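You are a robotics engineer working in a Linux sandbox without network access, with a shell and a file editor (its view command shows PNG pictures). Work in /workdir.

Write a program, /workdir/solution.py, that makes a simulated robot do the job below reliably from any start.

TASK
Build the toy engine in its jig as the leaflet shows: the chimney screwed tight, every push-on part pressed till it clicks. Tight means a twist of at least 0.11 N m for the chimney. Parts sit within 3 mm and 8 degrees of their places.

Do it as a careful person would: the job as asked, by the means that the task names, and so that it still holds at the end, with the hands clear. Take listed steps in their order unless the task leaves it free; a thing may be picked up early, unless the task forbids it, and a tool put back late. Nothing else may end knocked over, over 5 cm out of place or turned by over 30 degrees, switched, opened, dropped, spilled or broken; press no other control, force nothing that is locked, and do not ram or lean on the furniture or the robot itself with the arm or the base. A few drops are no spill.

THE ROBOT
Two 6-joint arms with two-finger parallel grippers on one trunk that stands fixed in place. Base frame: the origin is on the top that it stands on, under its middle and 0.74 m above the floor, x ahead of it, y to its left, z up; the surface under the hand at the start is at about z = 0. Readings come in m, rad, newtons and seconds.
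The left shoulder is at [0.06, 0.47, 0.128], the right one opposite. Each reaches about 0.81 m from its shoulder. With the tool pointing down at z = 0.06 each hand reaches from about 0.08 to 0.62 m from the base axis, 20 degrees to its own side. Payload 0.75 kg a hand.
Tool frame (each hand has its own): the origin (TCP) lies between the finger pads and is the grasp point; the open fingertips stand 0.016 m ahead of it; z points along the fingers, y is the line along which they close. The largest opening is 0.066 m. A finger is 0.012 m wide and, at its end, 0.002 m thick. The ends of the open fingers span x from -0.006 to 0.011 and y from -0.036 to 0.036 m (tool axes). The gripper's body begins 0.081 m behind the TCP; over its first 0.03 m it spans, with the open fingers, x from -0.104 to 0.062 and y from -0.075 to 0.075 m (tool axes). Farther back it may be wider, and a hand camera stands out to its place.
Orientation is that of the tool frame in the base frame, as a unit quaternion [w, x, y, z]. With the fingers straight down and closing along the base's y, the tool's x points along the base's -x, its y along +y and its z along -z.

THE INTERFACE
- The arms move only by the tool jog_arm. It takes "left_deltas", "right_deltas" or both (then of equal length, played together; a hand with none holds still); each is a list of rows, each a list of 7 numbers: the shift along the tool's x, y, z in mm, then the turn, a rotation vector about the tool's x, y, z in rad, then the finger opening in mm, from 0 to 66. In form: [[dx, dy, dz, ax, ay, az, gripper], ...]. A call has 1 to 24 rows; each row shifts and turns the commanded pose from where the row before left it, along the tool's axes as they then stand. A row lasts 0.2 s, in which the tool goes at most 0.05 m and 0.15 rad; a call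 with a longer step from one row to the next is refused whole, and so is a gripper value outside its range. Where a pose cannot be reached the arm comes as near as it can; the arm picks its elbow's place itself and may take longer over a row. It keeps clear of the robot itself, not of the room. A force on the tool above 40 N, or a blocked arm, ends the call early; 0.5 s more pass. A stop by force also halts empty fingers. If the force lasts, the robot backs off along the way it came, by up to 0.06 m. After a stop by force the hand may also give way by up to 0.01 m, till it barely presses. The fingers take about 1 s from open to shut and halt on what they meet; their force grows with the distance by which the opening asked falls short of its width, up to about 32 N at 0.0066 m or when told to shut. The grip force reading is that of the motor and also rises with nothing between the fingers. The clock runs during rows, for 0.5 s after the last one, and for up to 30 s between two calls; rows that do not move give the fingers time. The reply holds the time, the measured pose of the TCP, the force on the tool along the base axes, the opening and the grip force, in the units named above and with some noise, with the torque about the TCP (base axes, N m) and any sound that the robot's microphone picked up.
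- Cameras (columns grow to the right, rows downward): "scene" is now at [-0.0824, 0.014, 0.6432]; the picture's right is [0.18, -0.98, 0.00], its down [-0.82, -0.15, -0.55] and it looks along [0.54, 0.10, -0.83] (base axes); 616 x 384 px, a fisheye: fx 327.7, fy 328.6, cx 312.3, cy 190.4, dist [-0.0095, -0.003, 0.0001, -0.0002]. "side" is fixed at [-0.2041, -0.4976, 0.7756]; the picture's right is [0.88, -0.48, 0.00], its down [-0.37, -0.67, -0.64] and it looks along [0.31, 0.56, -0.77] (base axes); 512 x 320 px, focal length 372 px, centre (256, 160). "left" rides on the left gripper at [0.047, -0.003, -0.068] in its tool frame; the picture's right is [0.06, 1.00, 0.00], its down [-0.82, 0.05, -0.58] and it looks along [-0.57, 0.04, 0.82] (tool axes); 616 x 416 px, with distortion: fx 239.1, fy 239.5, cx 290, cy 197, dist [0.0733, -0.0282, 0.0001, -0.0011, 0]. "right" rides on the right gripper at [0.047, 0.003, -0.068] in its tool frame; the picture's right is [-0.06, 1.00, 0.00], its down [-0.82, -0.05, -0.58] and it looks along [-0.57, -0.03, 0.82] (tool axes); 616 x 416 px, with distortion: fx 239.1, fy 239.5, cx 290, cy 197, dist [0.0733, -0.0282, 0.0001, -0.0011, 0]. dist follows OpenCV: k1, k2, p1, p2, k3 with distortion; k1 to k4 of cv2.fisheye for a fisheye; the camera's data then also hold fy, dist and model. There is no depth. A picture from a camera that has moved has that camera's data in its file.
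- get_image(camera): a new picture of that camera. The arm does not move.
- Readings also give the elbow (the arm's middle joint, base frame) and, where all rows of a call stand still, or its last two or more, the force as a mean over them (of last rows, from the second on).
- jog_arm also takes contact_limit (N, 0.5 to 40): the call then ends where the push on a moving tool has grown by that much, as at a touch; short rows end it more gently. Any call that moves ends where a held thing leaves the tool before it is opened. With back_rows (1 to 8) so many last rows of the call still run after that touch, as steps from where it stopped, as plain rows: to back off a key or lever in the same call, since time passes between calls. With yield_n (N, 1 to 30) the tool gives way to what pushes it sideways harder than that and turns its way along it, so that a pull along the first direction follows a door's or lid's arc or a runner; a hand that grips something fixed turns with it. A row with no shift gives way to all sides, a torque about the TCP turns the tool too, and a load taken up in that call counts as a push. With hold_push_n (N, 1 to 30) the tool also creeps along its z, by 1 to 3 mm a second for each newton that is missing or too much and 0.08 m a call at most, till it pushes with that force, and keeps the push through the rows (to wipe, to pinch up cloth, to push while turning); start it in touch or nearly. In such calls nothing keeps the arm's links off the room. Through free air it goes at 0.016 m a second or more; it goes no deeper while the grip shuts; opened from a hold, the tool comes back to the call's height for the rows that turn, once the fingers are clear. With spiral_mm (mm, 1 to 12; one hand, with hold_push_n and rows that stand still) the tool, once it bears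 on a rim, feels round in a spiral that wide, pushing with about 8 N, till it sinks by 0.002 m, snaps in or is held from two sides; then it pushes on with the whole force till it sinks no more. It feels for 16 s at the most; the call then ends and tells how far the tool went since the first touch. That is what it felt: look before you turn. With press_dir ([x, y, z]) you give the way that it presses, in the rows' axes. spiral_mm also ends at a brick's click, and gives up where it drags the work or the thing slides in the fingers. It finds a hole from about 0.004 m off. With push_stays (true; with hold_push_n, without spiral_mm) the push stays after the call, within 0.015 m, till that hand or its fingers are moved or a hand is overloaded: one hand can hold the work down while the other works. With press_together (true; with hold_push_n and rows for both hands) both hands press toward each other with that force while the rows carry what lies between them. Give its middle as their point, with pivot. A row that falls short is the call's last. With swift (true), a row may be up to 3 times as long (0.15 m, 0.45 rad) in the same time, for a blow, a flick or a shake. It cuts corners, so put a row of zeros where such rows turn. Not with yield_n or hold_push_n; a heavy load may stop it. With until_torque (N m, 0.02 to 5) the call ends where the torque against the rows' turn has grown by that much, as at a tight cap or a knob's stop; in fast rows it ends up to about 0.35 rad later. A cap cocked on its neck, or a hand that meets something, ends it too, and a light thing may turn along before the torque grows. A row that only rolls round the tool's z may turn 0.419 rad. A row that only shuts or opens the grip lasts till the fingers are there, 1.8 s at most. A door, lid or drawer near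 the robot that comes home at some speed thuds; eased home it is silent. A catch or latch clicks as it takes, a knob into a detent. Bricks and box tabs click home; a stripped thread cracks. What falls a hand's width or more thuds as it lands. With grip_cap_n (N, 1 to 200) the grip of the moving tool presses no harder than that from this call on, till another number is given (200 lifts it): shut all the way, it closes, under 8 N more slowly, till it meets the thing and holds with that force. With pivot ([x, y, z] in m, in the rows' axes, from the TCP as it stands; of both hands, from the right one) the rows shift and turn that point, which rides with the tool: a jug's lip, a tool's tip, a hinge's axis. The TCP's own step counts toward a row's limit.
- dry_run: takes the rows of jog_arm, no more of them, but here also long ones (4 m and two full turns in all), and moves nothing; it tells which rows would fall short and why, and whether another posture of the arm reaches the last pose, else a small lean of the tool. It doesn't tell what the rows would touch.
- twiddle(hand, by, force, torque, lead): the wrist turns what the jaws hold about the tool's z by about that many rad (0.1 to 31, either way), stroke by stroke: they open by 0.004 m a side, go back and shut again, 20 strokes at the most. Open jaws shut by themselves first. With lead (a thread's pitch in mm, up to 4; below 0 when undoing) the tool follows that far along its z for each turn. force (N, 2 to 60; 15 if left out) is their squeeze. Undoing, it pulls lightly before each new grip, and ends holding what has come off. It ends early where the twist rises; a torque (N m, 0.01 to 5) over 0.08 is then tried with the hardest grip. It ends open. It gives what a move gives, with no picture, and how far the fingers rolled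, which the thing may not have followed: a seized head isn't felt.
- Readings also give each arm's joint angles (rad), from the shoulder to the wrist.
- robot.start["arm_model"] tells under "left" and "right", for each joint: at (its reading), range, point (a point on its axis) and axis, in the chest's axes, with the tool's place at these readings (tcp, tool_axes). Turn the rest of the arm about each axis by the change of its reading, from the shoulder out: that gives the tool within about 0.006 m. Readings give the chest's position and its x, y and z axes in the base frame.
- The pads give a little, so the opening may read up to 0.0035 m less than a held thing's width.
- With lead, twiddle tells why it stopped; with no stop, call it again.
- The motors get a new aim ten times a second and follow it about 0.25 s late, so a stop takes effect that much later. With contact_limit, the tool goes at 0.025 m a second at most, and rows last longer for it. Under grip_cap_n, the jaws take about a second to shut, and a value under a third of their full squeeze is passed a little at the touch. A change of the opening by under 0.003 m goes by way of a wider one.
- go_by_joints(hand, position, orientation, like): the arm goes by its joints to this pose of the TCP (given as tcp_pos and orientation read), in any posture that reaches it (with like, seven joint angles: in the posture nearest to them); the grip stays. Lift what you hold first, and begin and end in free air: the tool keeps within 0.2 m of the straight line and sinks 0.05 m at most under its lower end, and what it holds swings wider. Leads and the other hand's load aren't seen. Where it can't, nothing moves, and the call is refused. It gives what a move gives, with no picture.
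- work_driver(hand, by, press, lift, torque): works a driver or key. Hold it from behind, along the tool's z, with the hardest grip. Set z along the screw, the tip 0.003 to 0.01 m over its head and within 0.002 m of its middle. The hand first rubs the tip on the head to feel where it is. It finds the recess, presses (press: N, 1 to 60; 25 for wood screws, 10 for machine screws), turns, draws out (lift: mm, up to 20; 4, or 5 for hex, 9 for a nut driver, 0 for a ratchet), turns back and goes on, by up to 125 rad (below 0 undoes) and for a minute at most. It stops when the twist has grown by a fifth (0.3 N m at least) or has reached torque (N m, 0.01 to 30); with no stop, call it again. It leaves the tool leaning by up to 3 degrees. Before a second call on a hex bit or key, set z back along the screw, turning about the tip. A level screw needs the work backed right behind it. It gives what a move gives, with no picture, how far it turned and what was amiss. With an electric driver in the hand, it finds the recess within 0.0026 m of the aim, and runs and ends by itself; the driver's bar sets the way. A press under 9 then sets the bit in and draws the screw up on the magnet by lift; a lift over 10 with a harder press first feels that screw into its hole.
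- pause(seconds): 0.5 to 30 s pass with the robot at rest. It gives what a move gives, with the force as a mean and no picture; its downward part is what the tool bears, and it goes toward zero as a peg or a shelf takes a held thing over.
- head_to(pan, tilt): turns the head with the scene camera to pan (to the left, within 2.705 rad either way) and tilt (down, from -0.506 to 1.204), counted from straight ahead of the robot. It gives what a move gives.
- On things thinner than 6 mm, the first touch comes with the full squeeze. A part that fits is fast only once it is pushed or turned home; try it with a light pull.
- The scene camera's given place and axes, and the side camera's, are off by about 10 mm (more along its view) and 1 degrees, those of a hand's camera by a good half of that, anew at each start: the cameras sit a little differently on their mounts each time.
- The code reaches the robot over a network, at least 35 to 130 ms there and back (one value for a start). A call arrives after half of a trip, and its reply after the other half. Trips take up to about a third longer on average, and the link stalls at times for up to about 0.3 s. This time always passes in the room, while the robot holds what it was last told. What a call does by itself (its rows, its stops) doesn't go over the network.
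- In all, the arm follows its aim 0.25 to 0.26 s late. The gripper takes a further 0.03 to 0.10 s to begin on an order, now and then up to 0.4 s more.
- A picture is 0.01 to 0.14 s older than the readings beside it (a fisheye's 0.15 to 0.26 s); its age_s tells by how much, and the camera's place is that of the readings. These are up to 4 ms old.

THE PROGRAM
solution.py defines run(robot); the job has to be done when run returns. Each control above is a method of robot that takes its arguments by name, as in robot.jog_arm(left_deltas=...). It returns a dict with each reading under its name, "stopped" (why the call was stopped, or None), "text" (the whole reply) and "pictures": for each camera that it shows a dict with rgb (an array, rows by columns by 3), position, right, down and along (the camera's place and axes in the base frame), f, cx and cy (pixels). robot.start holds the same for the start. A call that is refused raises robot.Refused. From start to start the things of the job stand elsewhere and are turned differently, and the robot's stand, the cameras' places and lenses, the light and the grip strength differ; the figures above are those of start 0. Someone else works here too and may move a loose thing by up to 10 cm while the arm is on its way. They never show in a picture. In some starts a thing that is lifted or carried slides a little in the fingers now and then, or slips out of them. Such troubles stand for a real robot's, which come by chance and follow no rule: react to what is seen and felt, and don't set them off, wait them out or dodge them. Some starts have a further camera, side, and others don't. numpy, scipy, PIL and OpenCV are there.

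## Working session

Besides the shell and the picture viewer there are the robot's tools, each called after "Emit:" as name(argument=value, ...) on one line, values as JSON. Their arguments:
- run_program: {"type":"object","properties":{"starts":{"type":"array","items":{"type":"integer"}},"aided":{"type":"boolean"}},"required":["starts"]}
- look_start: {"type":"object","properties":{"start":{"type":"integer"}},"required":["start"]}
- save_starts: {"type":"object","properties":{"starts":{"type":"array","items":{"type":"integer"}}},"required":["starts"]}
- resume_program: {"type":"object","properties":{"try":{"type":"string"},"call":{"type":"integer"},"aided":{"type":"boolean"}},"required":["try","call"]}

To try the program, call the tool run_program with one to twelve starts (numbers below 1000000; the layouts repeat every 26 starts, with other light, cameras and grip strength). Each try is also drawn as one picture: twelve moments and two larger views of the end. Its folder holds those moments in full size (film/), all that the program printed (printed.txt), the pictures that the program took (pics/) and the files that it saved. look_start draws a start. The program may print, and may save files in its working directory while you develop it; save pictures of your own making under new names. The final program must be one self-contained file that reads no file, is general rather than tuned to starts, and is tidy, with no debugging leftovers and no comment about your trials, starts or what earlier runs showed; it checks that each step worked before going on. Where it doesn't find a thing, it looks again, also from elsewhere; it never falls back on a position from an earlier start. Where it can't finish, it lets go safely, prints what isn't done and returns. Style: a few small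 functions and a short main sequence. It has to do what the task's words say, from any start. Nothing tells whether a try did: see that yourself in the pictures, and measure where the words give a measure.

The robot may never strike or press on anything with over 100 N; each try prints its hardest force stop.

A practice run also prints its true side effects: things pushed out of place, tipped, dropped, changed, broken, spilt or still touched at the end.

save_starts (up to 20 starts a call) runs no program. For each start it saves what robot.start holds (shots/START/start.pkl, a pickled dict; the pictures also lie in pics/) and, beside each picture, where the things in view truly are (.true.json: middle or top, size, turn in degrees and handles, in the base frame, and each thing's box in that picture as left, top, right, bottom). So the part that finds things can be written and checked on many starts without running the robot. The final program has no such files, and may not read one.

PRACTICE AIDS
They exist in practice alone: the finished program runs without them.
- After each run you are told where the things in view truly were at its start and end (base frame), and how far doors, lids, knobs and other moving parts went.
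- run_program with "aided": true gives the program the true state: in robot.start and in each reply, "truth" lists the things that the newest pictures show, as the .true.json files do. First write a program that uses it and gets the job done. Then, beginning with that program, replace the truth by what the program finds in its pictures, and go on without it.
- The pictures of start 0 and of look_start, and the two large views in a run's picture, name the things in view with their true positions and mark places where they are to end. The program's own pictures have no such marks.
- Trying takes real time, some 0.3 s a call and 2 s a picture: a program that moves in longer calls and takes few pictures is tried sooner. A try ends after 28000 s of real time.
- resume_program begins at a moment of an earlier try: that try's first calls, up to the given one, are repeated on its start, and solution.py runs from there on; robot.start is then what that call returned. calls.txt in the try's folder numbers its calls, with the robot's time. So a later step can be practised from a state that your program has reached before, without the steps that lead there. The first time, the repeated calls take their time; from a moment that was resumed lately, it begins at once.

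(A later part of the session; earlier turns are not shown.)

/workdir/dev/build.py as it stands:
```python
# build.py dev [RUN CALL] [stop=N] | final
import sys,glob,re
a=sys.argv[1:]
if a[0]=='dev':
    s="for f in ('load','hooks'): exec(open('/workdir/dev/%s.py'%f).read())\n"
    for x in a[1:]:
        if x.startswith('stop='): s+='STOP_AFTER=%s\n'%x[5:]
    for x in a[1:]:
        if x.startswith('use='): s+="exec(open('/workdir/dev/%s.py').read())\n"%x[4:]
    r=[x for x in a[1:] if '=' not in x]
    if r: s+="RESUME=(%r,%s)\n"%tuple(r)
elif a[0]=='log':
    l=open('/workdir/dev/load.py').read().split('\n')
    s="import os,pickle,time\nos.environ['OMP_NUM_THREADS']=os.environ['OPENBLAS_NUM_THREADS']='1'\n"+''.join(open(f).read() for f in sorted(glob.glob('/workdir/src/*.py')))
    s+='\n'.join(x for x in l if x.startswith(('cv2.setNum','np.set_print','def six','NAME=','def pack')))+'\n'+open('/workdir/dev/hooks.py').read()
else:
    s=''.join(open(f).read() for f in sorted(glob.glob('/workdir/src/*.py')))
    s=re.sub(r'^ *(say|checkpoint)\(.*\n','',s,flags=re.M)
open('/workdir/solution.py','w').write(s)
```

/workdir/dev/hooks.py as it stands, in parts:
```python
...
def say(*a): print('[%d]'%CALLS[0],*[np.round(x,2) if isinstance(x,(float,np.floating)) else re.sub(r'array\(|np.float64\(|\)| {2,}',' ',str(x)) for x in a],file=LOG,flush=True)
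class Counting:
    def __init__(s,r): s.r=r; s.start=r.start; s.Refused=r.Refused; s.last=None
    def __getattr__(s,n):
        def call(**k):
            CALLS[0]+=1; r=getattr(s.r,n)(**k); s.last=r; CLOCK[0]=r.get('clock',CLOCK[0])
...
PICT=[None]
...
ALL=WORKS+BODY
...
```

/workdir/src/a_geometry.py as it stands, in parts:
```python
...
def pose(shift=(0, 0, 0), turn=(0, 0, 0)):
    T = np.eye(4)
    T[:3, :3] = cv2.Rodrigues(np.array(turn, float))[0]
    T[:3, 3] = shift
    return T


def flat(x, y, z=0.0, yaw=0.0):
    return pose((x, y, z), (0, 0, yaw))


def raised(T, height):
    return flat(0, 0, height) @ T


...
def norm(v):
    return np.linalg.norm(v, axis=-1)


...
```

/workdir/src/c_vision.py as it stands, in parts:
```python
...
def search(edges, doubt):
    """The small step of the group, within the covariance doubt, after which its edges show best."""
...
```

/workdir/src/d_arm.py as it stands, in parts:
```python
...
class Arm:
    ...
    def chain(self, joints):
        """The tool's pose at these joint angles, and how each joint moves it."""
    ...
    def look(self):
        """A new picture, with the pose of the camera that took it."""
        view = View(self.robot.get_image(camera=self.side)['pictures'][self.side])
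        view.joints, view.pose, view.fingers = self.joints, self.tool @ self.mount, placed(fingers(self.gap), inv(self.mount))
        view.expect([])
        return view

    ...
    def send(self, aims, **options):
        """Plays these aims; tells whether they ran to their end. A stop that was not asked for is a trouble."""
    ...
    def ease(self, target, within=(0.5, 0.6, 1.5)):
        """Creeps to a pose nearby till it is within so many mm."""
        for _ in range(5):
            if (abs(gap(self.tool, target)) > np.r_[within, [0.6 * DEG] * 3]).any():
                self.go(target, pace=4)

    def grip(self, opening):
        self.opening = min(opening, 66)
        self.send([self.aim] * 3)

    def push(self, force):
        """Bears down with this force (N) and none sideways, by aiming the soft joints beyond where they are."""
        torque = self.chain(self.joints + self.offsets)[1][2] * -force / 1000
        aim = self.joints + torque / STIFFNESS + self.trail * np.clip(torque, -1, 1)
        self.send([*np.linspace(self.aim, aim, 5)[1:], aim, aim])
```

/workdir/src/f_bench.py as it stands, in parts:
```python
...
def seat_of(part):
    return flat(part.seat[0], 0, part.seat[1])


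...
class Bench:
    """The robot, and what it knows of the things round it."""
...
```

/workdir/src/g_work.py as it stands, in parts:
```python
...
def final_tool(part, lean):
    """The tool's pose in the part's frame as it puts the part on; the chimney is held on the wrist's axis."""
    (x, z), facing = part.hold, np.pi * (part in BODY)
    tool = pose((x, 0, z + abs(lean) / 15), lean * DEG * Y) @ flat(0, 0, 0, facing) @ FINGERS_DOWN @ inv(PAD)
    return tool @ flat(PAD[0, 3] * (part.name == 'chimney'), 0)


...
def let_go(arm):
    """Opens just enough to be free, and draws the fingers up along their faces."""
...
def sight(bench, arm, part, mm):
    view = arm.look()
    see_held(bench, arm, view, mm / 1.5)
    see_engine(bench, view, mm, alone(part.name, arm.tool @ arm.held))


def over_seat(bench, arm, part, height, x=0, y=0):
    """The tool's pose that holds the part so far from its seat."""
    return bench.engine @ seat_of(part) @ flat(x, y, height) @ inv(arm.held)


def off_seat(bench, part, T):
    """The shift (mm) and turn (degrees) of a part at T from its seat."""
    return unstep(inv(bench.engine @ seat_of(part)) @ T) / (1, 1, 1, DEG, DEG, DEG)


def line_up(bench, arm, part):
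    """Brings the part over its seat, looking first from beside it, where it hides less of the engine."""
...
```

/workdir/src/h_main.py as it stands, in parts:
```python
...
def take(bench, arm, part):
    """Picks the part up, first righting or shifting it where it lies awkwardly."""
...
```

```bash
cd /workdir; for s in 1 3; do echo == $s; awk '/CHECKPOINT before cab/{p=1} p' runs/038_start$s/log.txt | grep -E "CHECK|entry|down|push|heard|relaxed|SEAT|TROUBLE|gripped|TRUE|tip|side|F0|release" | cut -c1-160; done
```

```text
== 1
[141] CHECKPOINT before cab real 353 cpu 76 sim 239
[153] gripped 48.9 [-0.14 -0.59 -0.46]
[170] entry [ 0.52 0.19 5.69 -0.04 -0.07 0.03]
[171] down 4.5 [ 0.45 0.01 2.67 -0.03 0.09 -0.07]
[172] down 2 [ 0.29 -0.05 2.3 -0.12 -0.15 -0.06]
[173]  >> jog_arm ['heard: snap']
[173] push 4 [ 0.24 -0.29 0.52 -0.2 -0.23 -0.06] [0.35, 2.12, 5.53]
[174] push 8 [ 0.2 -0.34 0.4 -0.12 -0.15 -0.07] [1.15, 7.47, 15.29]
[176] relaxed [ 0.07 -0.11 0.44 -0.13 -0.26 -0.1 ] True
[182] SEAT cab 0.68 [ 0.27 -0.16 0.04 -0.13 -0.36 0.05]
[182] CHECKPOINT before roof real 442 cpu 87 sim 302
[193] gripped 53.9 [ 0.25 0.91 -0.14]
[211] release at [ 0.26 0.17 5.31 0.09 -0.08 -0.11]
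[217] TRUE after release [('blue cab', [0.054, 0.098], 0 , ('cab roof', [0.093, 0.108], 0 , ('red footplate', [0.037, 0.106], 0 ]
[222]  >> jog_arm ['heard: snap']
[222] tip 3 [-0.31 0.06 1.4 ] [0.33 3.02 6.15]
[223]  >> jog_arm ['heard: pop']
[223] tip 6 [-0.4 -0.05 1.08] [ 1.61 7.04 13.99]
[224] tip 9 [-0.4 -0.46 1.08] [-0.39 -2.13 12.25]
[225] tip 12 [-0.5 -0.57 1.06] [ 0.23 2.45 16.83]
[226] tip 16 [-0.6 -0.97 1.06] [-0.2 0.19 18.03]
[230] TRUE after tip [('blue cab', [0.054, 0.098], 0 , ('cab roof', [0.092, 0.107], 0 , ('red footplate', [0.037, 0.106], 0 ]
[235] F0 [-1.05 -4.4 -1.16]
[236] side [1. 0. 0.] 1.0 [0.6 0.09 1.4 ] [-0.69 -3.23 -2.34]
[237] side [1. 0. 0.] 2.5 [1.2 0.37 1.22] [-0.44 2.45 -1.01]
[238] side [1. 0. 0.] 4.0 [2.8 0.44 1.15] [-0.76 3.63 -0.39]
[239] side [1. 0. 0.] 5.5 [4.93 1.41 0.25] [-0.35 10.29 3.34]
[240] side [1. 0. 0.] 7.0 [7.44 1.36 0.49] [-2.45 2.84 1.91]
[241] side [1. 0. 0.] 8.5 [7.65 1.46 0.49] [-1.59 10.45 3.6 ]
[242] side [1. 0. 0.] 10.0 [10.76 1.5 0.54] [-1.93 9.2 5.68]
[243] side [1. 0. 0.] 11.5 [12.87 1.27 0.46] [-3.46 8.04 5.41]
[244] side [1. 0. 0.] 13.0 [14.77 1.33 0.4 ] [-4.53 5.53 4.72]
[245] side [1. 0. 0.] 14.5 [15.77 1.41 0.02] [-3.64 10.37 7.66]
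[246] side [1. 0. 0.] 16.0 [18.17 1.27 0.17] [-5.07 6.81 5.76]
[247] side [1. 0. 0.] 17.5 [19.49 1.66 0.26] [-5.91 7.48 7.21]
[248] side [1. 0. 0.] 19.0 [20.2 1.75 0.55] [-6.05 11.06 8.89]
[249] side [1. 0. 0.] 20.5 [23.33 3.4 0.77] [-6.21 8.16 9.7 ]
[251] push [-1.37 -6.99 4.87]
[252] push [-0.52 -3.58 12.35]
[258] TRUE after side [('blue cab', [0.059, 0.103], 0 , ('cab roof', [0.097, 0.112], 0 , ('red footplate', [0.037, 0.106], 0 ]
[266] tip 5 [ 0.2 -0.02 5.85] [-0.15 -1.42 11.27]
[267] tip 10 [ 0.37 -1.83 5.59] [-0.64 -2.76 16.49]
[268] tip 15 [ 0.15 -3.13 5.41] [ 0.48 2.83 24.34]
[269] tip 20 [ 0.43 -4.34 5.24] [ 0.95 6.34 30.01]
[270] tip 25 [ 0.11 -6.24 5.27] [-0.16 -1.89 31.39]
[271] tip 30 [-3.21 -8.88 0. ] [-1.43 -3.63 32.98]
[275] TRUE after tip [('blue cab', [0.055, 0.099], 0 , ('cab roof', [0.093, 0.108], 0 , ('red footplate', [0.037, 0.106], 0 ]
[279] F0 [1.96 9.62 3.89]
[280] side [-1. -0. -0.] 1.0 [-0.5 0.41 1.08] [-0.87 -6.71 -0.02]
[281] side [-1. -0. -0.] 2.5 [-2.92 0.06 1.44] [1. 1.7 1.07]
[282] side [-1. -0. -0.] 4.0 [-4.42 -0.21 1.6 ] [ 0.44 -2.09 0.67]
[283] side [-1. -0. -0.] 5.5 [-5.75 -1.19 2.82] [ 0.58 -6.69 0.02]
[284] side [-1. -0. -0.] 7.0 [-8.57 -2.13 3.37] [ 1.91 -2.32 0.69]
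[285] side [-1. -0. -0.] 8.5 [-12.12 -3.17 6.15] [ 1.38 -3.53 0.08]
[286] side [-1. -0. -0.] 10.0 [-14.04 -3.62 6.9 ] [ 2.49 -0.39 1.29]
[287] side [-1. -0. -0.] 11.5 [-15.75 -3.79 7.39] [2.86 1.27 1.45]
[288] side [-1. -0. -0.] 13.0 [-17.96 -4.53 7.93] [3.8 1.3 1.92]
[289] side [-1. -0. -0.] 14.5 [-19.69 -5.4 9.22] [ 3.24 -4.07 0.54]
[290] side [-1. -0. -0.] 16.0 [-21.7 -6.55 10.08] [ 3.81 -1.25 1.13]
[291] side [-1. -0. -0.] 17.5 [-29.29 -34.14 11.63] [1.6 1.67 0.13]
[292] side [-1. -0. -0.] 19.0 [-30.71 -34.8 12.31] [ 0.14 0.91 -1.07]
[293] side [-1. -0. -0.] 20.5 [-32.74 -35.86 15.47] [ 0.19 -2.92 -1.97]
[295] push [-1.3 -4.82 6.74]
[296] push [-0.7 -1.37 14.06]
[302] TRUE after side [('blue cab', [0.054, 0.106], 8 , ('cab roof', [0.091, 0.115], 8 , ('red footplate', [0.037, 0.106], 0 ]
[309] tip 5 [0.61 1.48 5.44] [ 1. 3.35 13.79]
[310] tip 10 [-0.1 0.48 5.07] [ 0.8 5.87 19.46]
[311] tip 15 [-0.91 -1.13 5.09] [ 0.98 4.48 23.86]
[312] tip 20 [-1.74 -2.63 5.04] [ 0.43 1.63 25.09]
[313] tip 25 [-2.92 -2.54 4.72] [ 0.94 5.79 31.56]
[314] tip 30 [-3.91 -2.45 4.82] [ 1.01 8.94 37.14]
[318] TRUE after tip [('blue cab', [0.054, 0.105], 8 , ('cab roof', [0.091, 0.114], 8 , ('red footplate', [0.037, 0.106], 0 ]
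[326] F0 [-10.1 2.27 16.72]
[327] side [0. 1. 0.] 1.0 [0.94 2.69 0.83] [-12.31 1.68 17.54]
[328] side [0. 1. 0.] 2.5 [ 21.34 81.04 -11.19] [-3.99 -0.51 8.98]
[329] side [0. 1. 0.] 4.0 [ 26.85 94.01 -12.78] [-1.66 -4.48 0.43]
[330] side [0. 1. 0.] 5.5 [ 31.48 108.02 -12.75] [0.27 0.58 1.38]
[331] side [0. 1. 0.] 7.0 [ 37.39 123.19 -12.4 ] [-0.16 -0.47 1.03]
[332] side [0. 1. 0.] 8.5 [ 43.2 137.97 -11.44] [-2.71 -8.64 -0.92]
[333] side [0. 1. 0.] 10.0 [ 49.21 152.07 -10.2 ] [-2.87 -6.81 -0.8 ]
[334] side [0. 1. 0.] 11.5 [ 55.14 165.8 -8.99] [-2.37 -4.99 0.24]
[335] side [0. 1. 0.] 13.0 [ 61.93 180.37 -7.51] [-3.98 -8.91 -1.12]
[336] side [0. 1. 0.] 14.5 [ 68.85 194.48 -5.78] [-2.92 -6.54 -0.39]
[337] side [0. 1. 0.] 16.0 [ 75.44 207.3 -3.43] [-4.45 -8.95 -1.13]
[338] side [0. 1. 0.] 17.5 [ 83.74 221.37 -1.96] [-1.97 -4.12 -0.21]
[339] side [0. 1. 0.] 19.0 [ 90.57 234.52 0.85] [-4.27 -8.22 -1.56]
[340] side [0. 1. 0.] 20.5 [ 99.26 247.4 2.82] [-2.94 -4.82 -0.03]
[342] push [-0.67 -1.78 1.51]
[343] push [0.01 0.11 1.89]
[349] TRUE after side [('blue cab', [0.003, 0.057], 95 , ('cab roof', [0.0, 0.056], 95 , ('red footplate', [0.019, 0.098], 69 ]
[356] tip 5 [-1.64 -1.27 -8.13] [-0.5 -3.86 0.44]
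[357] tip 10 [ -2.59 -4.85 -23.13] [-0.04 0.41 2.19]
[358] tip 15 [ -3.67 -10.84 -42.27] [-0.84 -2.71 5.1 ]
[359] tip 20 [-19.41 -15.87 -65.16] [-3.63 0.14 12.07]
[360] tip 25 [-33.26 -23.1 -94. ] [-3.83 1.98 5.95]
[361] tip 30 [-36.05 -24.93 -99.15] [-1.06 2.28 36.47]
[366] TRUE after tip [('blue cab', [0.003, 0.056], 94 , ('cab roof', [0.0, 0.056], 94 , ('red footplate', [0.037, 0.106], 0 ]
[374] F0 [ 1.51 6.28 -0.15]
[375] side [0. 0. 1.] 1.0 [-0.11 -0. 0.4 ] [ 1.32 6.63 -0.85]
[376] side [0. 0. 1.] 2.5 [-1.33 0.41 3.28] [ 0.19 1.4 -3.47]
[377] side [0. 0. 1.] 4.0 [-1.93 0.53 4.15] [ 0.27 2.1 -3.61]
[378] side [0. 0. 1.] 5.5 [-3.45 0.86 8.77] [ 1.47 8.29 -1.48]
[379] side [0. 0. 1.] 7.0 [-4.26 1.08 10.93] [ 1.39 8.14 -0.72]
[380] side [0. 0. 1.] 8.5 [-4.17 1.17 12.73] [-0.26 0.63 -3.48]
[381] side [0. 0. 1.] 10.0 [-4.58 1.27 13.93] [ 1.11 5.37 -2.01]
[382] side [0. 0. 1.] 11.5 [-6.71 1.82 19.12] [ 1.64 9.54 -0.3 ]
[383] side [0. 0. 1.] 13.0 [-6.22 1.7 19.55] [ 0.27 2.13 -3.36]
[384] side [0. 0. 1.] 14.5 [-6.42 1.71 20.62] [ 1.03 3.6 -3.19]
[385] side [0. 0. 1.] 16.0 [-7.65 1.74 26.44] [ 1.85 9.55 -0.22]
[386] side [0. 0. 1.] 17.5 [-7.97 1.74 28.53] [-0.27 0.78 -3.04]
[387] side [0. 0. 1.] 19.0 [-8.98 1.87 30.78] [ 2.37 12.41 1.01]
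[388] side [0. 0. 1.] 20.5 [-9.69 2.28 33.24] [ 1.76 8.88 -0.13]
[390] push [0.32 3.42 1.94]
[391] push [0.05 0.41 2.33]
[397] TRUE after side [('blue cab', [0.003, 0.056], 94 , ('cab roof', [0.0, 0.056], 94 , ('red footplate', [0.037, 0.106], 0 ]
[404] tip 5 [ 0.96 -1.39 -5.52] [-0.07 0. 2.3 ]
[405] tip 10 [ 1.31 -5.18 -20.06] [-0.26 -0.66 2.03]
[406] tip 15 [ 1.41 -12.72 -43.48] [-0.5 -3.12 1.12]
[407] tip 20 [ 1.01 -13.55 -47.25] [ 0.65 4.43 24.95]
[408] tip 25 [ 0.92 -13.55 -47.27] [-0.38 2.04 32.25]
== 3
[143] CHECKPOINT before cab real 347 cpu 76 sim 235
[158] gripped 48.7 [-0.82 -0.38 -0.43]
[175] entry [0.24 0.09 6.62 0.06 0.19 0.11]
[176] down 4.5 [ 0.94 -0.12 1.62 -0.13 -0.45 -0.2 ]
[177] down 2 [ 0.94 -0.02 1.82 -0.13 -0.45 -0.2 ]
[178]  >> jog_arm ['heard: snap']
[178] push 4 [ 1.13 0.07 0.44 0.03 -0.45 -0.2 ] [-0.03, 1.44, 6.62]
[179] push 8 [ 1.23 0.07 0.34 0.03 -0.45 -0.2 ] [0.27, 3.15, 14.06]
[181] relaxed [ 0.21 0.04 0.64 0.02 -0.12 -0.17] True
[187] SEAT cab 0.7 [ 0.27 -0.12 0.2 -0.05 -0.12 0.05]
[187] CHECKPOINT before roof real 443 cpu 89 sim 302
[197] gripped 53.8 [-0.68 0.34 -0.69]
[210] release at [ 0.31 -0.31 6.86 -0.02 -0.05 0.03]
[216] TRUE after release [('blue cab', [0.054, 0.098], 0 , ('cab roof', [0.093, 0.108], 0 , ('red footplate', [0.037, 0.106], 0 ]
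[221]  >> jog_arm ['heard: snap']
[222] tip 3 [0.54 0.91 1.28] [ 1.3 6.33 10.75]
[223] tip 6 [0.54 0.71 1.28] [ 0.03 1.55 11. ]
[224] tip 9 [0.54 0.62 1.2 ] [ 1.29 6.84 16.72]
[225]  >> jog_arm ['heard: pop']
[225] tip 12 [ 0.65 -0.08 1.1 ] [-0.87 -0.33 15.87]
[226] tip 16 [ 0.56 -0.58 0.91] [ 1.3 7.47 22.86]
[230] TRUE after tip [('blue cab', [0.054, 0.098], 0 , ('cab roof', [0.092, 0.107], 0 , ('red footplate', [0.037, 0.106], 0 ]
[235] F0 [ 0.22 1.2 -1.21]
[236] side [1. 0. 0.] 1.0 [ 0.3 -0.1 -0. ] [1.8 8.93 2.28]
[237] side [1. 0. 0.] 2.5 [ 0.4 -0.19 0.11] [ 0.55 8.57 -0.6 ]
[238] side [1. 0. 0.] 4.0 [ 0.59 -0.09 -0.18] [ 1.63 14.44 1.53]
[239] side [1. 0. 0.] 5.5 [ 3.29 -0.26 0.54] [ 0.87 15.11 3.57]
[240] side [1. 0. 0.] 7.0 [6.58 0.6 1.28] [-1.3 7.48 3.34]
[241] side [1. 0. 0.] 8.5 [7.48 0.71 1.38] [-1.08 11.56 4.72]
[242] side [1. 0. 0.] 10.0 [8.87 1.23 1.51] [-1.3 12.15 4.95]
[243] side [1. 0. 0.] 11.5 [13.17 1.58 1.52] [-2.44 8.99 6.88]
[244] side [1. 0. 0.] 13.0 [15.48 2.01 1.22] [-3.6 5.46 5.08]
[245] side [1. 0. 0.] 14.5 [17.88 1.83 1.23] [-5.52 3.28 4.83]
[246] side [1. 0. 0.] 16.0 [18.38 1.94 1.33] [-5.08 6.5 5.16]
[247] side [1. 0. 0.] 17.5 [18.96 2.05 1.38] [-4.16 15.79 8.88]
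[248] side [1. 0. 0.] 19.0 [20.36 2.37 1.58] [-5.07 12.8 8.82]
[249] side [1. 0. 0.] 20.5 [27.64 19.2 1.94] [-5.05 6.9 7.92]
[251] push [1.24 5.29 9.27]
[252] push [ 1.92 6.68 16.57]
[258] TRUE after side [('blue cab', [0.054, 0.103], 6 , ('cab roof', [0.092, 0.112], 6 , ('red footplate', [0.037, 0.106], 0 ]
[263] tip 5 [-0.37 0.8 3.47] [ 1.21 5.68 13.7 ]
[264] tip 10 [-0.47 0.4 3.37] [ 1.57 8.1 18.22]
[265] tip 15 [-0.65 -0.61 3.07] [-0.18 1.11 21.73]
[266] tip 20 [-0.64 -0.91 2.97] [ 1.09 6.6 27.26]
[267] tip 25 [-0.84 -1.1 2.78] [ 0.4 5.25 32.06]
[268] tip 30 [-1.32 -2.1 3.09] [-0.74 1.12 36.14]
[272] TRUE after tip [('blue cab', [0.054, 0.103], 6 , ('cab roof', [0.092, 0.112], 6 , ('red footplate', [0.037, 0.106], 0 ]
[280] F0 [ 6.55 3.86 16.98]
[281] side [-1. -0. -0.] 1.0 [-0.2 0. -0.01] [ 5.14 -2.96 15.16]
[282] side [-1. -0. -0.] 2.5 [-1.11 0.39 0.5 ] [ 6.71 1.62 17.67]
[283] side [-1. -0. -0.] 4.0 [-2.39 0.76 0.66] [ 7.36 -1.67 17.27]
[284] side [-1. -0. -0.] 5.5 [-2.69 0.76 0.75] [ 6.41 -9.07 14.47]
[285] side [-1. -0. -0.] 7.0 [-3.29 0.75 0.95] [ 6.82 -9.74 16.33]
[286] side [-1. -0. -0.] 8.5 [-3.77 1.13 1.21] [ 6.95 -13.76 17.13]
[287] side [-1. -0. -0.] 10.0 [-4.77 1.42 1.6 ] [ 7.63 -15.03 15.91]
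[288] side [-1. -0. -0.] 11.5 [-8.87 2.37 3.57] [ 8.53 -12.97 15.81]
[289] side [-1. -0. -0.] 13.0 [-10.98 2.64 4.18] [ 8.9 -12.5 14.32]
[290] side [-1. -0. -0.] 14.5 [-14.68 3.27 5.04] [11.12 -6.92 15.85]
[291] side [-1. -0. -0.] 16.0 [-16.08 2.96 5.44] [11.37 -9.31 13.67]
[292] side [-1. -0. -0.] 17.5 [-16.77 3.15 5.51] [ 10.67 -14.4 12.92]
[293] side [-1. -0. -0.] 19.0 [-19.87 3.59 6.38] [12.47 -8.22 14.52]
[294] side [-1. -0. -0.] 20.5 [-20.57 3.38 7.07] [ 12.14 -12.09 11.64]
[296] push [ 4.26 -4.68 18.6 ]
[297] push [ 4.47 -2.06 26.2 ]
[303] TRUE after side [('blue cab', [0.055, 0.099], 0 , ('cab roof', [0.093, 0.108], 0 , ('red footplate', [0.037, 0.106], 0 ]
[309] tip 5 [-0.16 -0. 1.37] [1.28 5.5 4.59]
[310] tip 10 [-0.55 -1.01 1.27] [ 2.01 11.81 12.42]
[311] tip 15 [-0.64 -2.72 1.37] [ 2.02 10.86 16.9 ]
[312] tip 20 [-0.91 -4.82 1.58] [ 0.71 5.44 19.88]
[313] tip 25 [-1.08 -7.13 1.59] [ 2.17 13.2 27.52]
[314] tip 30 [-1.46 -8.63 1.81] [ 2.96 17.49 33.45]
[318] TRUE after tip [('blue cab', [0.055, 0.099], 0 , ('cab roof', [0.093, 0.108], 0 , ('red footplate', [0.037, 0.106], 0 ]
[325] F0 [-0.14 0.38 0.02]
[326] side [0. 1. 0.] 1.0 [-0.42 0.5 -0.05] [-1.36 6.54 2.34]
[327] side [0. 1. 0.] 2.5 [-0.66 0.41 0.24] [-5.17 4.02 3.49]
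[328] side [0. 1. 0.] 4.0 [-0.8 0.22 0.61] [-9.03 1.73 3.81]
[329] side [0. 1. 0.] 5.5 [-0.84 5.54 8.82] [-9.73 5.52 9.66]
[330] side [0. 1. 0.] 7.0 [16.65 80.05 11.45] [-6.36 0.44 8.74]
[331] side [0. 1. 0.] 8.5 [19.89 87.95 10.57] [-0.25 -1.21 0.93]
[332] side [0. 1. 0.] 10.0 [ 25.83 102.05 9.98] [-1.39 -3.96 -0.28]
[333] side [0. 1. 0.] 11.5 [ 31.47 115.95 10.08] [-2.56 -6.87 -0.66]
[334] side [0. 1. 0.] 13.0 [ 37.51 130.73 11.07] [-2.64 -7.62 -1.16]
[335] side [0. 1. 0.] 14.5 [ 42.95 144.32 12.77] [-3.56 -8.58 -2.05]
[336] side [0. 1. 0.] 16.0 [ 47.97 158.58 14.07] [1.57 3.58 2.13]
[337] side [0. 1. 0.] 17.5 [ 54.59 171.96 15.89] [-0.27 0.33 0.94]
[338] side [0. 1. 0.] 19.0 [ 62.03 187.04 17.47] [-0.85 -1.69 0.18]
[339] side [0. 1. 0.] 20.5 [ 69.37 199.83 19.15] [-2.25 -4.59 -0.93]
[341] push [1.04 4.74 2.12]
[342] push [0.18 2.12 2.75]
[348] TRUE after side [('blue cab', [0.022, 0.066], 0 , ('cab roof', [0.06, 0.075], 0 , ('red footplate', [-0.029, 0.066], 124 ]
[357] tip 5 [ 0.05 -0.5 -4.02] [-0.16 1.73 3.03]
[358] tip 10 [ -0.4 -4.32 -18.41] [-0.82 -1.88 0.86]
[359] tip 15 [ -1.14 -8.33 -31.29] [-0.81 -1.09 8.5 ]
[360] tip 20 [ -1.14 -8.42 -31.57] [-0.52 1.4 23.26]
[361] tip 25 [ -1.13 -8.51 -31.76] [-0.08 -1.08 28.19]
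[362] tip 30 [ -1.22 -8.71 -31.84] [-0.48 -0.56 33.34]
[366] TRUE after tip [('blue cab', [0.022, 0.066], 0 , ('cab roof', [0.06, 0.075], 0 , ('red footplate', [-0.029, 0.066], 124 ]
[374] F0 [-0.23 -0.99 -1.82]
[375] side [0. 0. 1.] 1.0 [-0.4 0.3 1.5] [-0.04 -1.74 -3.5 ]
[376] side [0. 0. 1.] 2.5 [-1.8 0.6 4.1] [ 0.43 0.9 -4.01]
[377] side [0. 0. 1.] 4.0 [-1.8 0.8 4.7] [ 0.58 2.06 -3.61]
[378] side [0. 0. 1.] 5.5 [-2.5 0.31 8.69] [ 0.53 3.15 -2.86]
[379] side [0. 0. 1.] 7.0 [-3.4 0.41 10.18] [ 0.62 1.23 -3.64]
[380] side [0. 0. 1.] 8.5 [-4.99 0.5 15.07] [ 2.06 8.5 -0.46]
[381] side [0. 0. 1.] 10.0 [-4.99 0.51 15.57] [-0.01 -0.62 -3.97]
[382] side [0. 0. 1.] 11.5 [-5.7 0.71 17.47] [ 0.13 0.15 -3.84]
[383] side [0. 0. 1.] 13.0 [-5.8 0.61 18.67] [ 0.32 1.52 -3.86]
[384] side [0. 0. 1.] 14.5 [-6.29 0.31 22.27] [ 0.76 4.82 -1.98]
[385] side [0. 0. 1.] 16.0 [-7.59 0.52 26.66] [ 1. 3.96 -2.1 ]
[386] side [0. 0. 1.] 17.5 [-7.59 0.52 27.45] [ 1.31 5.53 -1.66]
[387] side [0. 0. 1.] 19.0 [-9.39 0.62 33.35] [ 1.83 10.11 0.12]
[388] side [0. 0. 1.] 20.5 [-8.89 0.53 34.25] [ 0.2 -0.08 -3.81]
[390] push [-1.18 -6.49 -1.86]
[391] push [ 0.01 -0.27 1.72]
[397] TRUE after side [('blue cab', [0.022, 0.066], 0 , ('cab roof', [0.06, 0.075], 0 , ('red footplate', [-0.029, 0.066], 124 ]
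[402] tip 5 [ -0.81 -1.8 -12.71] [-0.95 -2.69 0.92]
[403] tip 10 [ -1.06 -4.81 -28.4 ] [-0.23 -0.5 1.45]
[404] tip 15 [ -1.54 -6.21 -31.68] [-0.15 3. 20.27]
[405] tip 20 [ -1.53 -6.61 -31.78] [ 0.39 2.88 26.72]
[406] tip 25 [ -1.72 -6.9 -31.84] [-1.24 -1.58 30.7 ]
[407] tip 30 [ -1.81 -7.4 -31.95] [-0.64 -1.9 34.65]
[411] TRUE after tip [('blue cab', [0.022, 0.066], 0 , ('cab roof', [0.06, 0.075], 0 , ('red footplate', [-0.029, 0.066], 124 ]
```

View /workdir/runs/038_start3/film.png

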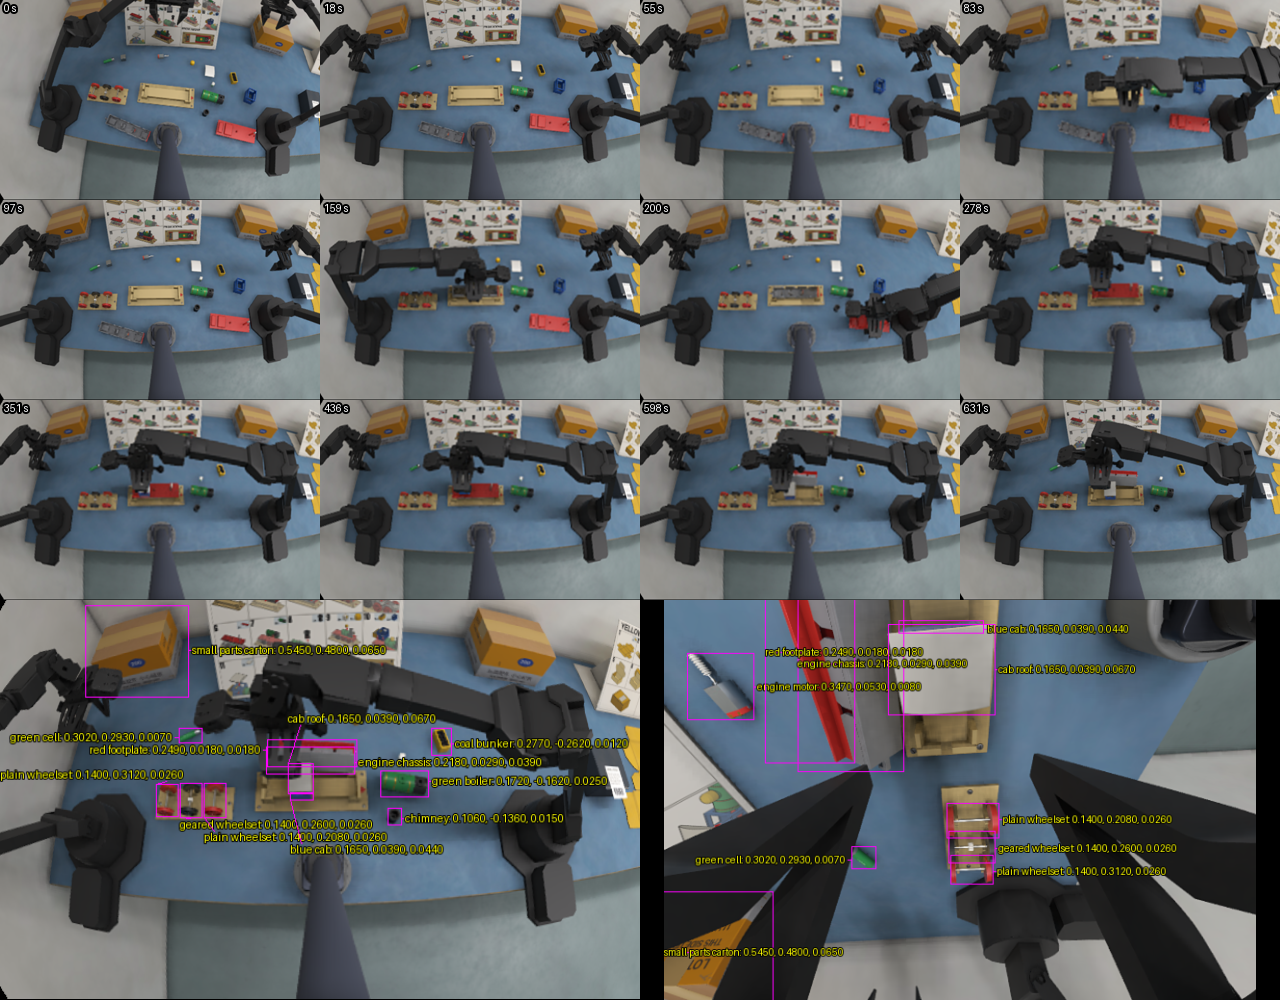

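```bash
cd /workdir; cat > dev/exp.py <<'EOF'
# practice harness: measures what loosens the cab and what fastens it again
def F(arm): return np.array(arm.reply.get(arm.side+'_mean force') or arm.reply[arm.side+'_wrist_force'])
def TAU(arm): return arm.chain(arm.joints)[1].T@np.r_[F(arm)/1000,arm.reply[arm.side+'_torque']]
def heights(bench,arm,tag):
    v=arm.look()
    tr={t['name']:t for t in (PICT[0]['things'] if isinstance(PICT[0],dict) else PICT[0])}
    say('TRUE',tag,[(n,tr[n]['foot_top_z'],tr[n].get('tilt')) for n in('blue cab','cab roof','red footplate') if n in tr])
def heard(arm,w): return re.search('heard: .*'+w,arm.reply['text'])
def relatch(bench,arm):
    part=ALL[13]; T=bench.engine@seat_of(part)@final_tool(part,6); arm.grip(62); arm.go(raised(T,40)); arm.go(raised(T,3),pace=6); arm.ease(T); arm.grip(0)
    for lift in (0,2,5,9):
        if lift: arm.go(raised(T,lift),pace=3,free=False); say('lifted',gap(T,arm.tool)[:3]); arm.go(raised(T,1),pace=3,free=False)
        for f in (4,8,12):
            arm.push(f); say('repush',lift,f,gap(T,arm.tool)[:3],F(arm))
            if heard(arm,'snap'): let_go(arm); return
    let_go(arm)
def _run(robot):
    bench=Bench(robot); arm=bench.arms[1]; E=bench.engine; cab=E@seat_of(ALL[13]); np.set_printoptions(precision=3)
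    for d,reach in ((X,9),(Y,18)):
        arm.grip(0); T=cab@flat(*(d*reach)[:2],43.8-4)@flat(0,0,0,np.pi)@FINGERS_DOWN@inv(PAD)
        arm.go(raised(T,25),pace=8); arm.go(T,pace=4); arm.ease(T); t0=TAU(arm)
        for s in range(1,30):
            arm.go(pose(E[:3,:3]@d*s*(1 if d[0] else 1.5))@T,pace=4,free=False); say('side',d,s,E[:3,:3].T@gap(T,arm.tool)[:3],F(arm),TAU(arm)-t0)
            if heard(arm,'pop') or norm(gap(T,arm.tool)[:2])>9: break
        arm.go(T,pace=4,free=False); arm.go(raised(T,40),pace=8); arm.grip(66); heights(bench,arm,'after side')
        relatch(bench,arm); heights(bench,arm,'after relatch')
    part=ALL[14]; bench.engine=raised(bench.jig,BED)
    take(bench,arm,part); line_up(bench,arm,part)
    arm.ease(over_seat(bench, arm, part, part.entry + 3)); sight(bench, arm, part, 0.6); arm.ease(over_seat(bench, arm, part, part.entry))
    arm.go(over_seat(bench, arm, part, 5),pace=3,free=False); say('release at',off_seat(bench, part, arm.tool @ arm.held))
    let_go(arm); heights(bench,arm,'after release')
    arm.grip(0); T=bench.engine@seat_of(part)@flat(0,0,14.3-3.5)@final_tool(part,0)
    arm.go(raised(T,25),pace=8); arm.ease(raised(T,5),(1,1,1)); arm.go(raised(T,3),pace=2,free=False); t0=TAU(arm)
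    J=arm.chain(arm.joints)[1]; say('J',J[:3,1]); aim=arm.aim
    for i in range(45):
        aim=aim-np.sign(J[2,1])*np.eye(6)[1]*0.0015; arm.send([aim]*3); say('tip',i,E[:3,:3].T@gap(T,arm.tool)[:3],F(arm),TAU(arm)-t0)
        if heard(arm,'pop') or F(arm)[2]>30: break
    arm.send([arm.joints]*2); arm.go(raised(T,40),pace=6,free=False); arm.grip(66); heights(bench,arm,'after tip')
EOF
python dev/build.py dev 038_start3 187 use=exp; cat solution.py; sed -n '/^\[640\]/,/^\[750\]/p' runs/036_start80/log.txt | grep -E "heard|push|relaxed|entry|SEAT|TROUBLE" | cut -c1-150
```

```text
for f in ('load','hooks'): exec(open('/workdir/dev/%s.py'%f).read())
exec(open('/workdir/dev/exp.py').read())
RESUME=('038_start3',187)
[655] entry [ 0.94 0.21 5.73 0.09 -0.24 0.43]
[656]  >> jog_arm ['heard: pop, snap']
[658] push 4 [ 0.75 0.24 3.89 -0.36 0.11 -0.22] [-1.4, -14.63, 13.42]
[659] push 8 [ 1.66 0.3 3.1 -0.36 -0.21 -0.22] [-2.21, -13.05, 13.18]
[660] push 12 [ 1.66 0.3 3.1 -0.34 -0.22 -0.06] [-1.61, -9.19, 17.05]
[661] push 16 [ 1.74 0.38 2.96 0.11 -0.31 0.11] [-1.49, -7.14, 20.51]
[662] push 20 [ 1.78 0.38 2.79 0.33 -0.49 0.49] [-0.79, -2.7, 23.79]
[664] relaxed [ 1.95 0.47 3.28 0.42 -0.33 0.22] False
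[676] entry [ 1.26 0.72 6.59 -0.05 -0.21 0. ]
[679] push 4 [ 1.01 0.72 3.01 0.02 -0.12 0.02] [-2.2, -22.51, 12.15]
[680] push 8 [ 0.99 0.68 2.93 0.2 -0.12 0.16] [-2.46, -20.69, 15.78]
[681] push 12 [ 1.16 0.62 2.83 0.26 -0.3 0.56] [-2.19, -17.8, 18.08]
[682] push 16 [ 1.11 0.55 2.73 0.9 -0.72 0.85] [-1.85, -16.6, 19.91]
[683] push 20 [ 1.33 0.5 2.45 0.99 -0.81 0.92] [0.1, -10.47, 26.26]
[685] relaxed [ 1.28 0.79 2.63 0.79 -0.35 0.74] False
[697] entry [-0.05 -0.28 7.29 -0.23 0.28 0.06]
[700] push 4 [ 0.87 -0.99 2.22 0.27 -0.1 -0.33] [0.62, -8.08, 2.44]
[701] push 8 [ 0.81 -1.21 2.13 0.76 -0.43 -0.5 ] [0.66, -8.51, 9.53]
[702] push 12 [ 0.95 -1.23 2.03 1.27 -0.76 -0.5 ] [1.32, -5.84, 12.95]
[703] push 16 [ 1.05 -1.36 1.89 1.62 -0.92 -0.4 ] [2.18, -1.82, 16.28]
[704] push 20 [ 1.29 -1.29 1.8 2.14 -1.26 -0.33] [1.92, -1.75, 20.83]
[706] relaxed [ 0.92 -1.3 2.34 2.3 -0.98 -0.61] False
[716] entry [ 0.04 0.1 6.71 -0.12 -0.05 -0.04]
[719] push 4 [ 0.35 -0.14 1.86 0.02 -0.2 -0.03] [1.13, -11.63, 10.64]
[720] push 8 [ 0.35 -0.14 1.86 0.02 -0.2 -0.03] [-0.01, -12.88, 12.04]
[721] push 12 [ 0.37 -0.19 1.77 0.14 -0.28 0.28] [0.98, -6.79, 17.3]
[722] push 16 [ 0.48 -0.31 1.63 0.51 -0.45 0.46] [2.05, -4.07, 21.78]
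[723] push 20 [ 0.48 -0.51 1.74 1.12 -0.71 0.61] [0.75, -5.1, 21.15]
[725] relaxed [ 0.6 -0.32 2. 1.04 -0.53 0.32] False
[734] entry [-0.46 1.03 8.12 -0.05 0.1 0.17]
[737] push 4 [0.19 0.66 1.63 0.01 0.19 0.38] [0.56, -6.0, 9.94]
[738] push 8 [0.23 0.54 1.56 0.28 0.27 0.51] [-0.11, -6.27, 13.81]
[739] push 12 [0.28 0.53 1.55 0.24 0.17 0.76] [-0.45, -4.95, 16.29]
[740] push 16 [0.33 0.56 1.39 0.62 0.18 1.11] [0.66, -0.33, 20.04]
[741] push 20 [ 0.63 0.46 1.21 1.21 -0.07 1.09] [1.11, 1.65, 23.7]
[743] relaxed [0.47 0.59 1.79 0.92 0.01 0.85] False
[744]  >> jog_arm ['heard: pop']
```

Emit:
resume_program(try="038_start3", call=187, aided=true)

```text
start 3: the program crashed; ended at 436 s after 91 calls; force stops 0; side effects: none; picture: runs/039_start3/film.png
truly, at the start (base frame, m): engine chassis middle [0.018, 0.154, 0.012], turned -105.0 degrees; geared wheelset middle [0.14, 0.26, 0.026], turned -90.0 degrees; plain wheelset middle [0.14, 0.312, 0.026], turned -90.0 degrees; plain wheelset middle [0.14, 0.208, 0.026], turned -90.0 degrees; engine motor middle [0.347, 0.053, 0.008], turned -77.0 degrees; ballast weight middle [0.318, 0.227, 0.011], turned -75.0 degrees; green boiler middle [0.172, -0.162, 0.025], turned -101.0 degrees; green cell middle [0.302, 0.293, 0.007], turned -65.0 degrees; red footplate middle [0.042, -0.268, 0.035], turned -100.0 degrees; chimney middle [0.106, -0.136, 0.015], turned -122.0 degrees; yellow dome middle [0.329, -0.077, 0.009], turned -85.0 degrees; headlamp middle [0.235, -0.167, 0.009], turned -114.0 degrees; blue cab middle [0.197, -0.333, 0.022], turned -106.0 degrees; cab roof middle [0.298, -0.154, 0.007], turned -93.0 degrees; coal bunker middle [0.277, -0.262, 0.012], turned -79.0 degrees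; engine leaflet middle [0.506, 0.029, 0.133], turned -86.0 degrees
truly, at the end (base frame, m): engine chassis middle [0.165, 0.026, 0.034], turned -90.0 degrees; geared wheelset middle [0.14, 0.26, 0.026], turned -90.0 degrees; plain wheelset middle [0.14, 0.312, 0.026], turned -90.0 degrees; plain wheelset middle [0.14, 0.208, 0.026], turned -90.0 degrees; engine motor middle [0.347, 0.053, 0.008], turned -77.0 degrees; ballast weight middle [0.318, 0.227, 0.011], turned -75.0 degrees; green boiler middle [0.172, -0.162, 0.025], turned -101.0 degrees; green cell middle [0.302, 0.293, 0.007], turned -65.0 degrees; red footplate middle [0.165, 0.019, 0.072], turned -90.0 degrees; chimney middle [0.106, -0.136, 0.015], turned -122.0 degrees; yellow dome middle [0.329, -0.077, 0.009], turned -85.0 degrees; headlamp middle [0.235, -0.167, 0.009], turned -114.0 degrees; blue cab middle [0.165, 0.058, 0.076], turned -90.0 degrees; cab roof middle [0.235, 0.093, 0.008], turned -53.0 degrees; coal bunker middle [0.277, -0.262, 0.012], turned -79.0 degrees; small parts carton middle [0.545, 0.48, 0.065], turned -84.0 degrees
Traceback (most recent call last):
  File "<string>", line 42, in run
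  File "<string>", line 28, in _run
  File "/workdir/src/g_work.py", line 219, in line_up
    arm.go(over_seat(bench, arm, part, part.hover, y=aside), pace=5)
    ~~~~~~^^^^^^^^^^^^^^^^^^^^^^^^^^^^^^^^^^^^^^^^^^^^^^^^^^^^^^^^^^
  File "/workdir/src/d_arm.py", line 142, in go
    self.send(aims + aims[-1:] * 2)
    ~~~~~~~~~^^^^^^^^^^^^^^^^^^^^^^
  File "/workdir/src/d_arm.py", line 95, in send
    raise Trouble(stop)
<run_path>.Trouble: stopped in row 5 (right hand): the held thing left the tool; the commanded pose is now the measured one
```

```bash
cd /workdir; cut -c1-200 runs/039_start3/log.txt
```

```text
[192] side [1. 0. 0.] 1 [ 0.451 -0.474 -0.506] [ 2.74 14.22 0.44] [-0.136 -0.162 -0.737 -0.026 -0.748 0.004]
[193] side [1. 0. 0.] 2 [ 1.152 -0.466 -0.406] [ 3. 14.53 0.96] [-0.248 -0.362 -0.889 -0.068 -0.739 0.016]
[194] side [1. 0. 0.] 3 [ 2.058 -0.659 -0.21 ] [ 2.62 15.45 0.71] [ 0.025 -0.095 -0.86 0.014 -0.757 0.04 ]
[195] side [1. 0. 0.] 4 [ 2.767 -0.851 0.783] [ 2.58 15.81 1.39] [ 0.121 -0.474 -1.175 0.044 -0.854 -0.001]
[196] side [1. 0. 0.] 5 [ 3.075 -0.849 1.272] [ 3.2 16.04 1.85] [-0.166 -0.674 -1.35 -0.112 -0.884 -0.009]
[197] side [1. 0. 0.] 6 [ 4.084 -0.94 2.474] [ 2.9 16.16 2.09] [-0.027 -0.8 -1.476 -0.043 -0.918 0.02 ]
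[198] side [1. 0. 0.] 7 [ 4.386 -0.936 2.872] [ 2.63 16.61 2.32] [ 0.19 -0.924 -1.632 0.059 -0.998 -0.01 ]
[199] side [1. 0. 0.] 8 [ 5.498 -1.224 4.263] [ 2.81 16.24 2.63] [ 0.037 -1.047 -1.653 0.01 -0.925 0.01 ]
[200]  >> jog_arm ['heard: pop']
[200] side [1. 0. 0.] 9 [ 8.402 -1.213 0.756] [ 2.63 12.88 1.13] [-0.227 -0.234 -0.502 -0.059 -0.239 0.03 ]
[204] TRUE after side [('blue cab', [0.055, 0.099], 0 , ('cab roof', [0.0, 0.015], 0 , ('red footplate', [0.037, 0.106], 0 ]
[211] repush 0 4 [-0.102 -0.709 0.824] [-0.19 2.78 3.47]
[212]  >> jog_arm ['heard: snap']
[212] repush 0 8 [-0.316 -0.303 -0.263] [ 0.33 4.1 10.13]
[218] TRUE after relatch [('blue cab', [0.054, 0.098], 0 , ('cab roof', [0.0, 0.015], 0 , ('red footplate', [0.037, 0.106], 0 ]
[224] side [0. 1. 0.] 1 [-0.734 1.11 0.905] [-2.41 -8.37 -1.61] [ 0.433 0.668 2.785 0.136 2.652 -0.026]
[225] side [0. 1. 0.] 2 [ 0.362 2.208 -1.505] [ -3.15 -11.72 -1.64] [0.358 0.387 3.103 0.097 2.948 0.005]
[226] side [0. 1. 0.] 3 [-2.332 4.489 2.469] [-1.12 -2.84 -3.28] [ 0.401 1.206 1.871 0.052 1.245 -0.013]
[227] side [0. 1. 0.] 4 [-0.528 3.793 -1.039] [ 3.27 14.48 1.73] [ 0.297 -1.705 -3.028 0.166 -2.155 -0.057]
[228] side [0. 1. 0.] 5 [-0.539 6.194 0.275] [ -3. -10.28 -2.45] [ 0.429 0.765 3.004 0.204 2.643 -0.006]
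[229] side [0. 1. 0.] 6 [-0.336 7.987 -0.441] [ 3.06 12.32 1.42] [ 0.1 -1.58 -2.572 0.079 -1.821 0.03 ]
[230] side [0. 1. 0.] 7 [-1.337 10.276 0.854] [0.82 4.49 0.03] [ 0.311 -0.415 -0.293 0.067 0.05 0.007]
[234] TRUE after side [('blue cab', [0.054, 0.098], 0 , ('cab roof', [0.0, 0.015], 0 , ('red footplate', [0.037, 0.106], 0 ]
[243] repush 0 4 [ 0.081 0.008 -0.346] [-0.09 0.3 7.23]
[244] repush 0 8 [ 0.082 -0.092 -0.446] [-0.33 -0.98 11.44]
[245] repush 0 12 [-0.013 -0.188 -0.437] [ 0.35 2.78 16.26]
[246] lifted [ 0.011 -0.184 3.364]
[248] repush 2 4 [ 0.483 -0.299 -0.263] [-0.02 2.99 7.34]
[249] repush 2 8 [ 0.388 -0.395 -0.353] [-0.03 1.05 11.83]
[250] repush 2 12 [ 0.288 -0.388 -0.437] [ 0.35 3.53 15.9 ]
[251] lifted [-0.289 -0.291 4.054]
[253] repush 5 4 [-0. -0.397 -0.156] [-1.88 -4.4 2.28]
[254] repush 5 8 [-0.002 -0.296 -0.355] [ 1.22 7.15 13.92]
[255] repush 5 12 [-0.2 -0.282 -0.424] [ 0.75 4.11 16.09]
[256] lifted [-0.069 -0.789 6.255]
[258]  >> jog_arm ['heard: pop']
[258] repush 9 4 [ 0. -1.006 -0.267] [-1.12 -3.37 0.91]
[259]  >> jog_arm ['heard: snap']
[259] repush 9 8 [ 0.292 -0.499 -0.46 ] [ 1.28 8.16 13.06]
[265] TRUE after relatch [('blue cab', [0.054, 0.098], 0 , ('cab roof', [0.0, 0.015], 0 , ('red footplate', [0.037, 0.106], 0 ]
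[266] grasp 24.96 True 55 [ -0.61 0. 20.05 9.42 0. 179.75] [ [163., 58., 146.] ,  [290., -51., 120.] ,  [ 297., -160., 95.] ,  [ 297., -160., 90.] ]
[268] explain 0.77 [( 0.83 ,  [-0., -1., 0., 0., 0., -1.]  , ( 0.71 ,  [ -0., -1., 0., 0., 0., 179.]  , ( 0.28 ,  [ -6., -8., 0., -0., -0., -92.]  ]
[268] see roof 0.92 175 [ 0.48 0.01 1.16 0.01 0.09 -0.01]
[271] see roof 0.93 175 [-0.07 -0.04 -0.19 0.01 0.09 -0.08]
[273] gripped 53.6 [-1.079 0.282 0.045]
[275] held [ 0.88 ] [ 0.34 -0.02 0.25 0.01 0.54 -0.08]
[276] way [ [ 296., -154., 150.] ,  [250., -47., 150.] ,  [204., 59., 150.] ,  [204., 59., 141.] ]
[278]  >> jog_arm ['stopped in row 5 (right hand : the held thing left the tool; the commanded pose is now the measured one']
[278] END real 422 cpu 8 sim 436 mem 174
```

```bash
cd /workdir; python - <<'EOF'
s=open('dev/exp.py').read()
s=s.replace("for d,reach in ((X,9),(Y,18)):","for d,reach in ():").replace("F(arm),TAU(arm)-t0)\n        if heard(arm,'pop') or F","F(arm),np.array(arm.reply['right_torque']),(aim-arm.joints)*1000)\n        if heard(arm,'pop') or F")
open('dev/exp.py','w').write(s)
EOF
```

```text
(no output)
```

Emit:
resume_program(try="038_start3", call=187, aided=true)

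```text
start 3: the program ran to its end; ended at 391 s after 68 calls; force stops 0; side effects: none; picture: runs/040_start3/film.png
truly, at the start (base frame, m): engine chassis middle [0.018, 0.154, 0.012], turned -105.0 degrees; geared wheelset middle [0.14, 0.26, 0.026], turned -90.0 degrees; plain wheelset middle [0.14, 0.312, 0.026], turned -90.0 degrees; plain wheelset middle [0.14, 0.208, 0.026], turned -90.0 degrees; engine motor middle [0.347, 0.053, 0.008], turned -77.0 degrees; ballast weight middle [0.318, 0.227, 0.011], turned -75.0 degrees; green boiler middle [0.172, -0.162, 0.025], turned -101.0 degrees; green cell middle [0.302, 0.293, 0.007], turned -65.0 degrees; red footplate middle [0.042, -0.268, 0.035], turned -100.0 degrees; chimney middle [0.106, -0.136, 0.015], turned -122.0 degrees; yellow dome middle [0.329, -0.077, 0.009], turned -85.0 degrees; headlamp middle [0.235, -0.167, 0.009], turned -114.0 degrees; blue cab middle [0.197, -0.333, 0.022], turned -106.0 degrees; cab roof middle [0.298, -0.154, 0.007], turned -93.0 degrees; coal bunker middle [0.277, -0.262, 0.012], turned -79.0 degrees; engine leaflet middle [0.506, 0.029, 0.133], turned -86.0 degrees
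truly, at the end (base frame, m): engine chassis middle [0.165, 0.027, 0.034], turned -90.0 degrees; geared wheelset middle [0.14, 0.26, 0.026], turned -90.0 degrees; plain wheelset middle [0.14, 0.312, 0.026], turned -90.0 degrees; plain wheelset middle [0.14, 0.208, 0.026], turned -90.0 degrees; engine motor middle [0.347, 0.053, 0.008], turned -77.0 degrees; ballast weight middle [0.318, 0.227, 0.011], turned -75.0 degrees; green boiler middle [0.172, -0.162, 0.025], turned -101.0 degrees; green cell middle [0.302, 0.293, 0.007], turned -65.0 degrees; red footplate middle [0.165, 0.021, 0.072], turned -90.0 degrees; chimney middle [0.106, -0.136, 0.015], turned -122.0 degrees; yellow dome middle [0.329, -0.077, 0.009], turned -85.0 degrees; headlamp middle [0.235, -0.167, 0.009], turned -114.0 degrees; blue cab middle [0.165, 0.06, 0.076], turned -90.0 degrees; cab roof middle [0.165, 0.06, 0.099], turned -90.0 degrees; coal bunker middle [0.277, -0.262, 0.012], turned -79.0 degrees; small parts carton middle [0.545, 0.48, 0.065], turned -84.0 degrees
```

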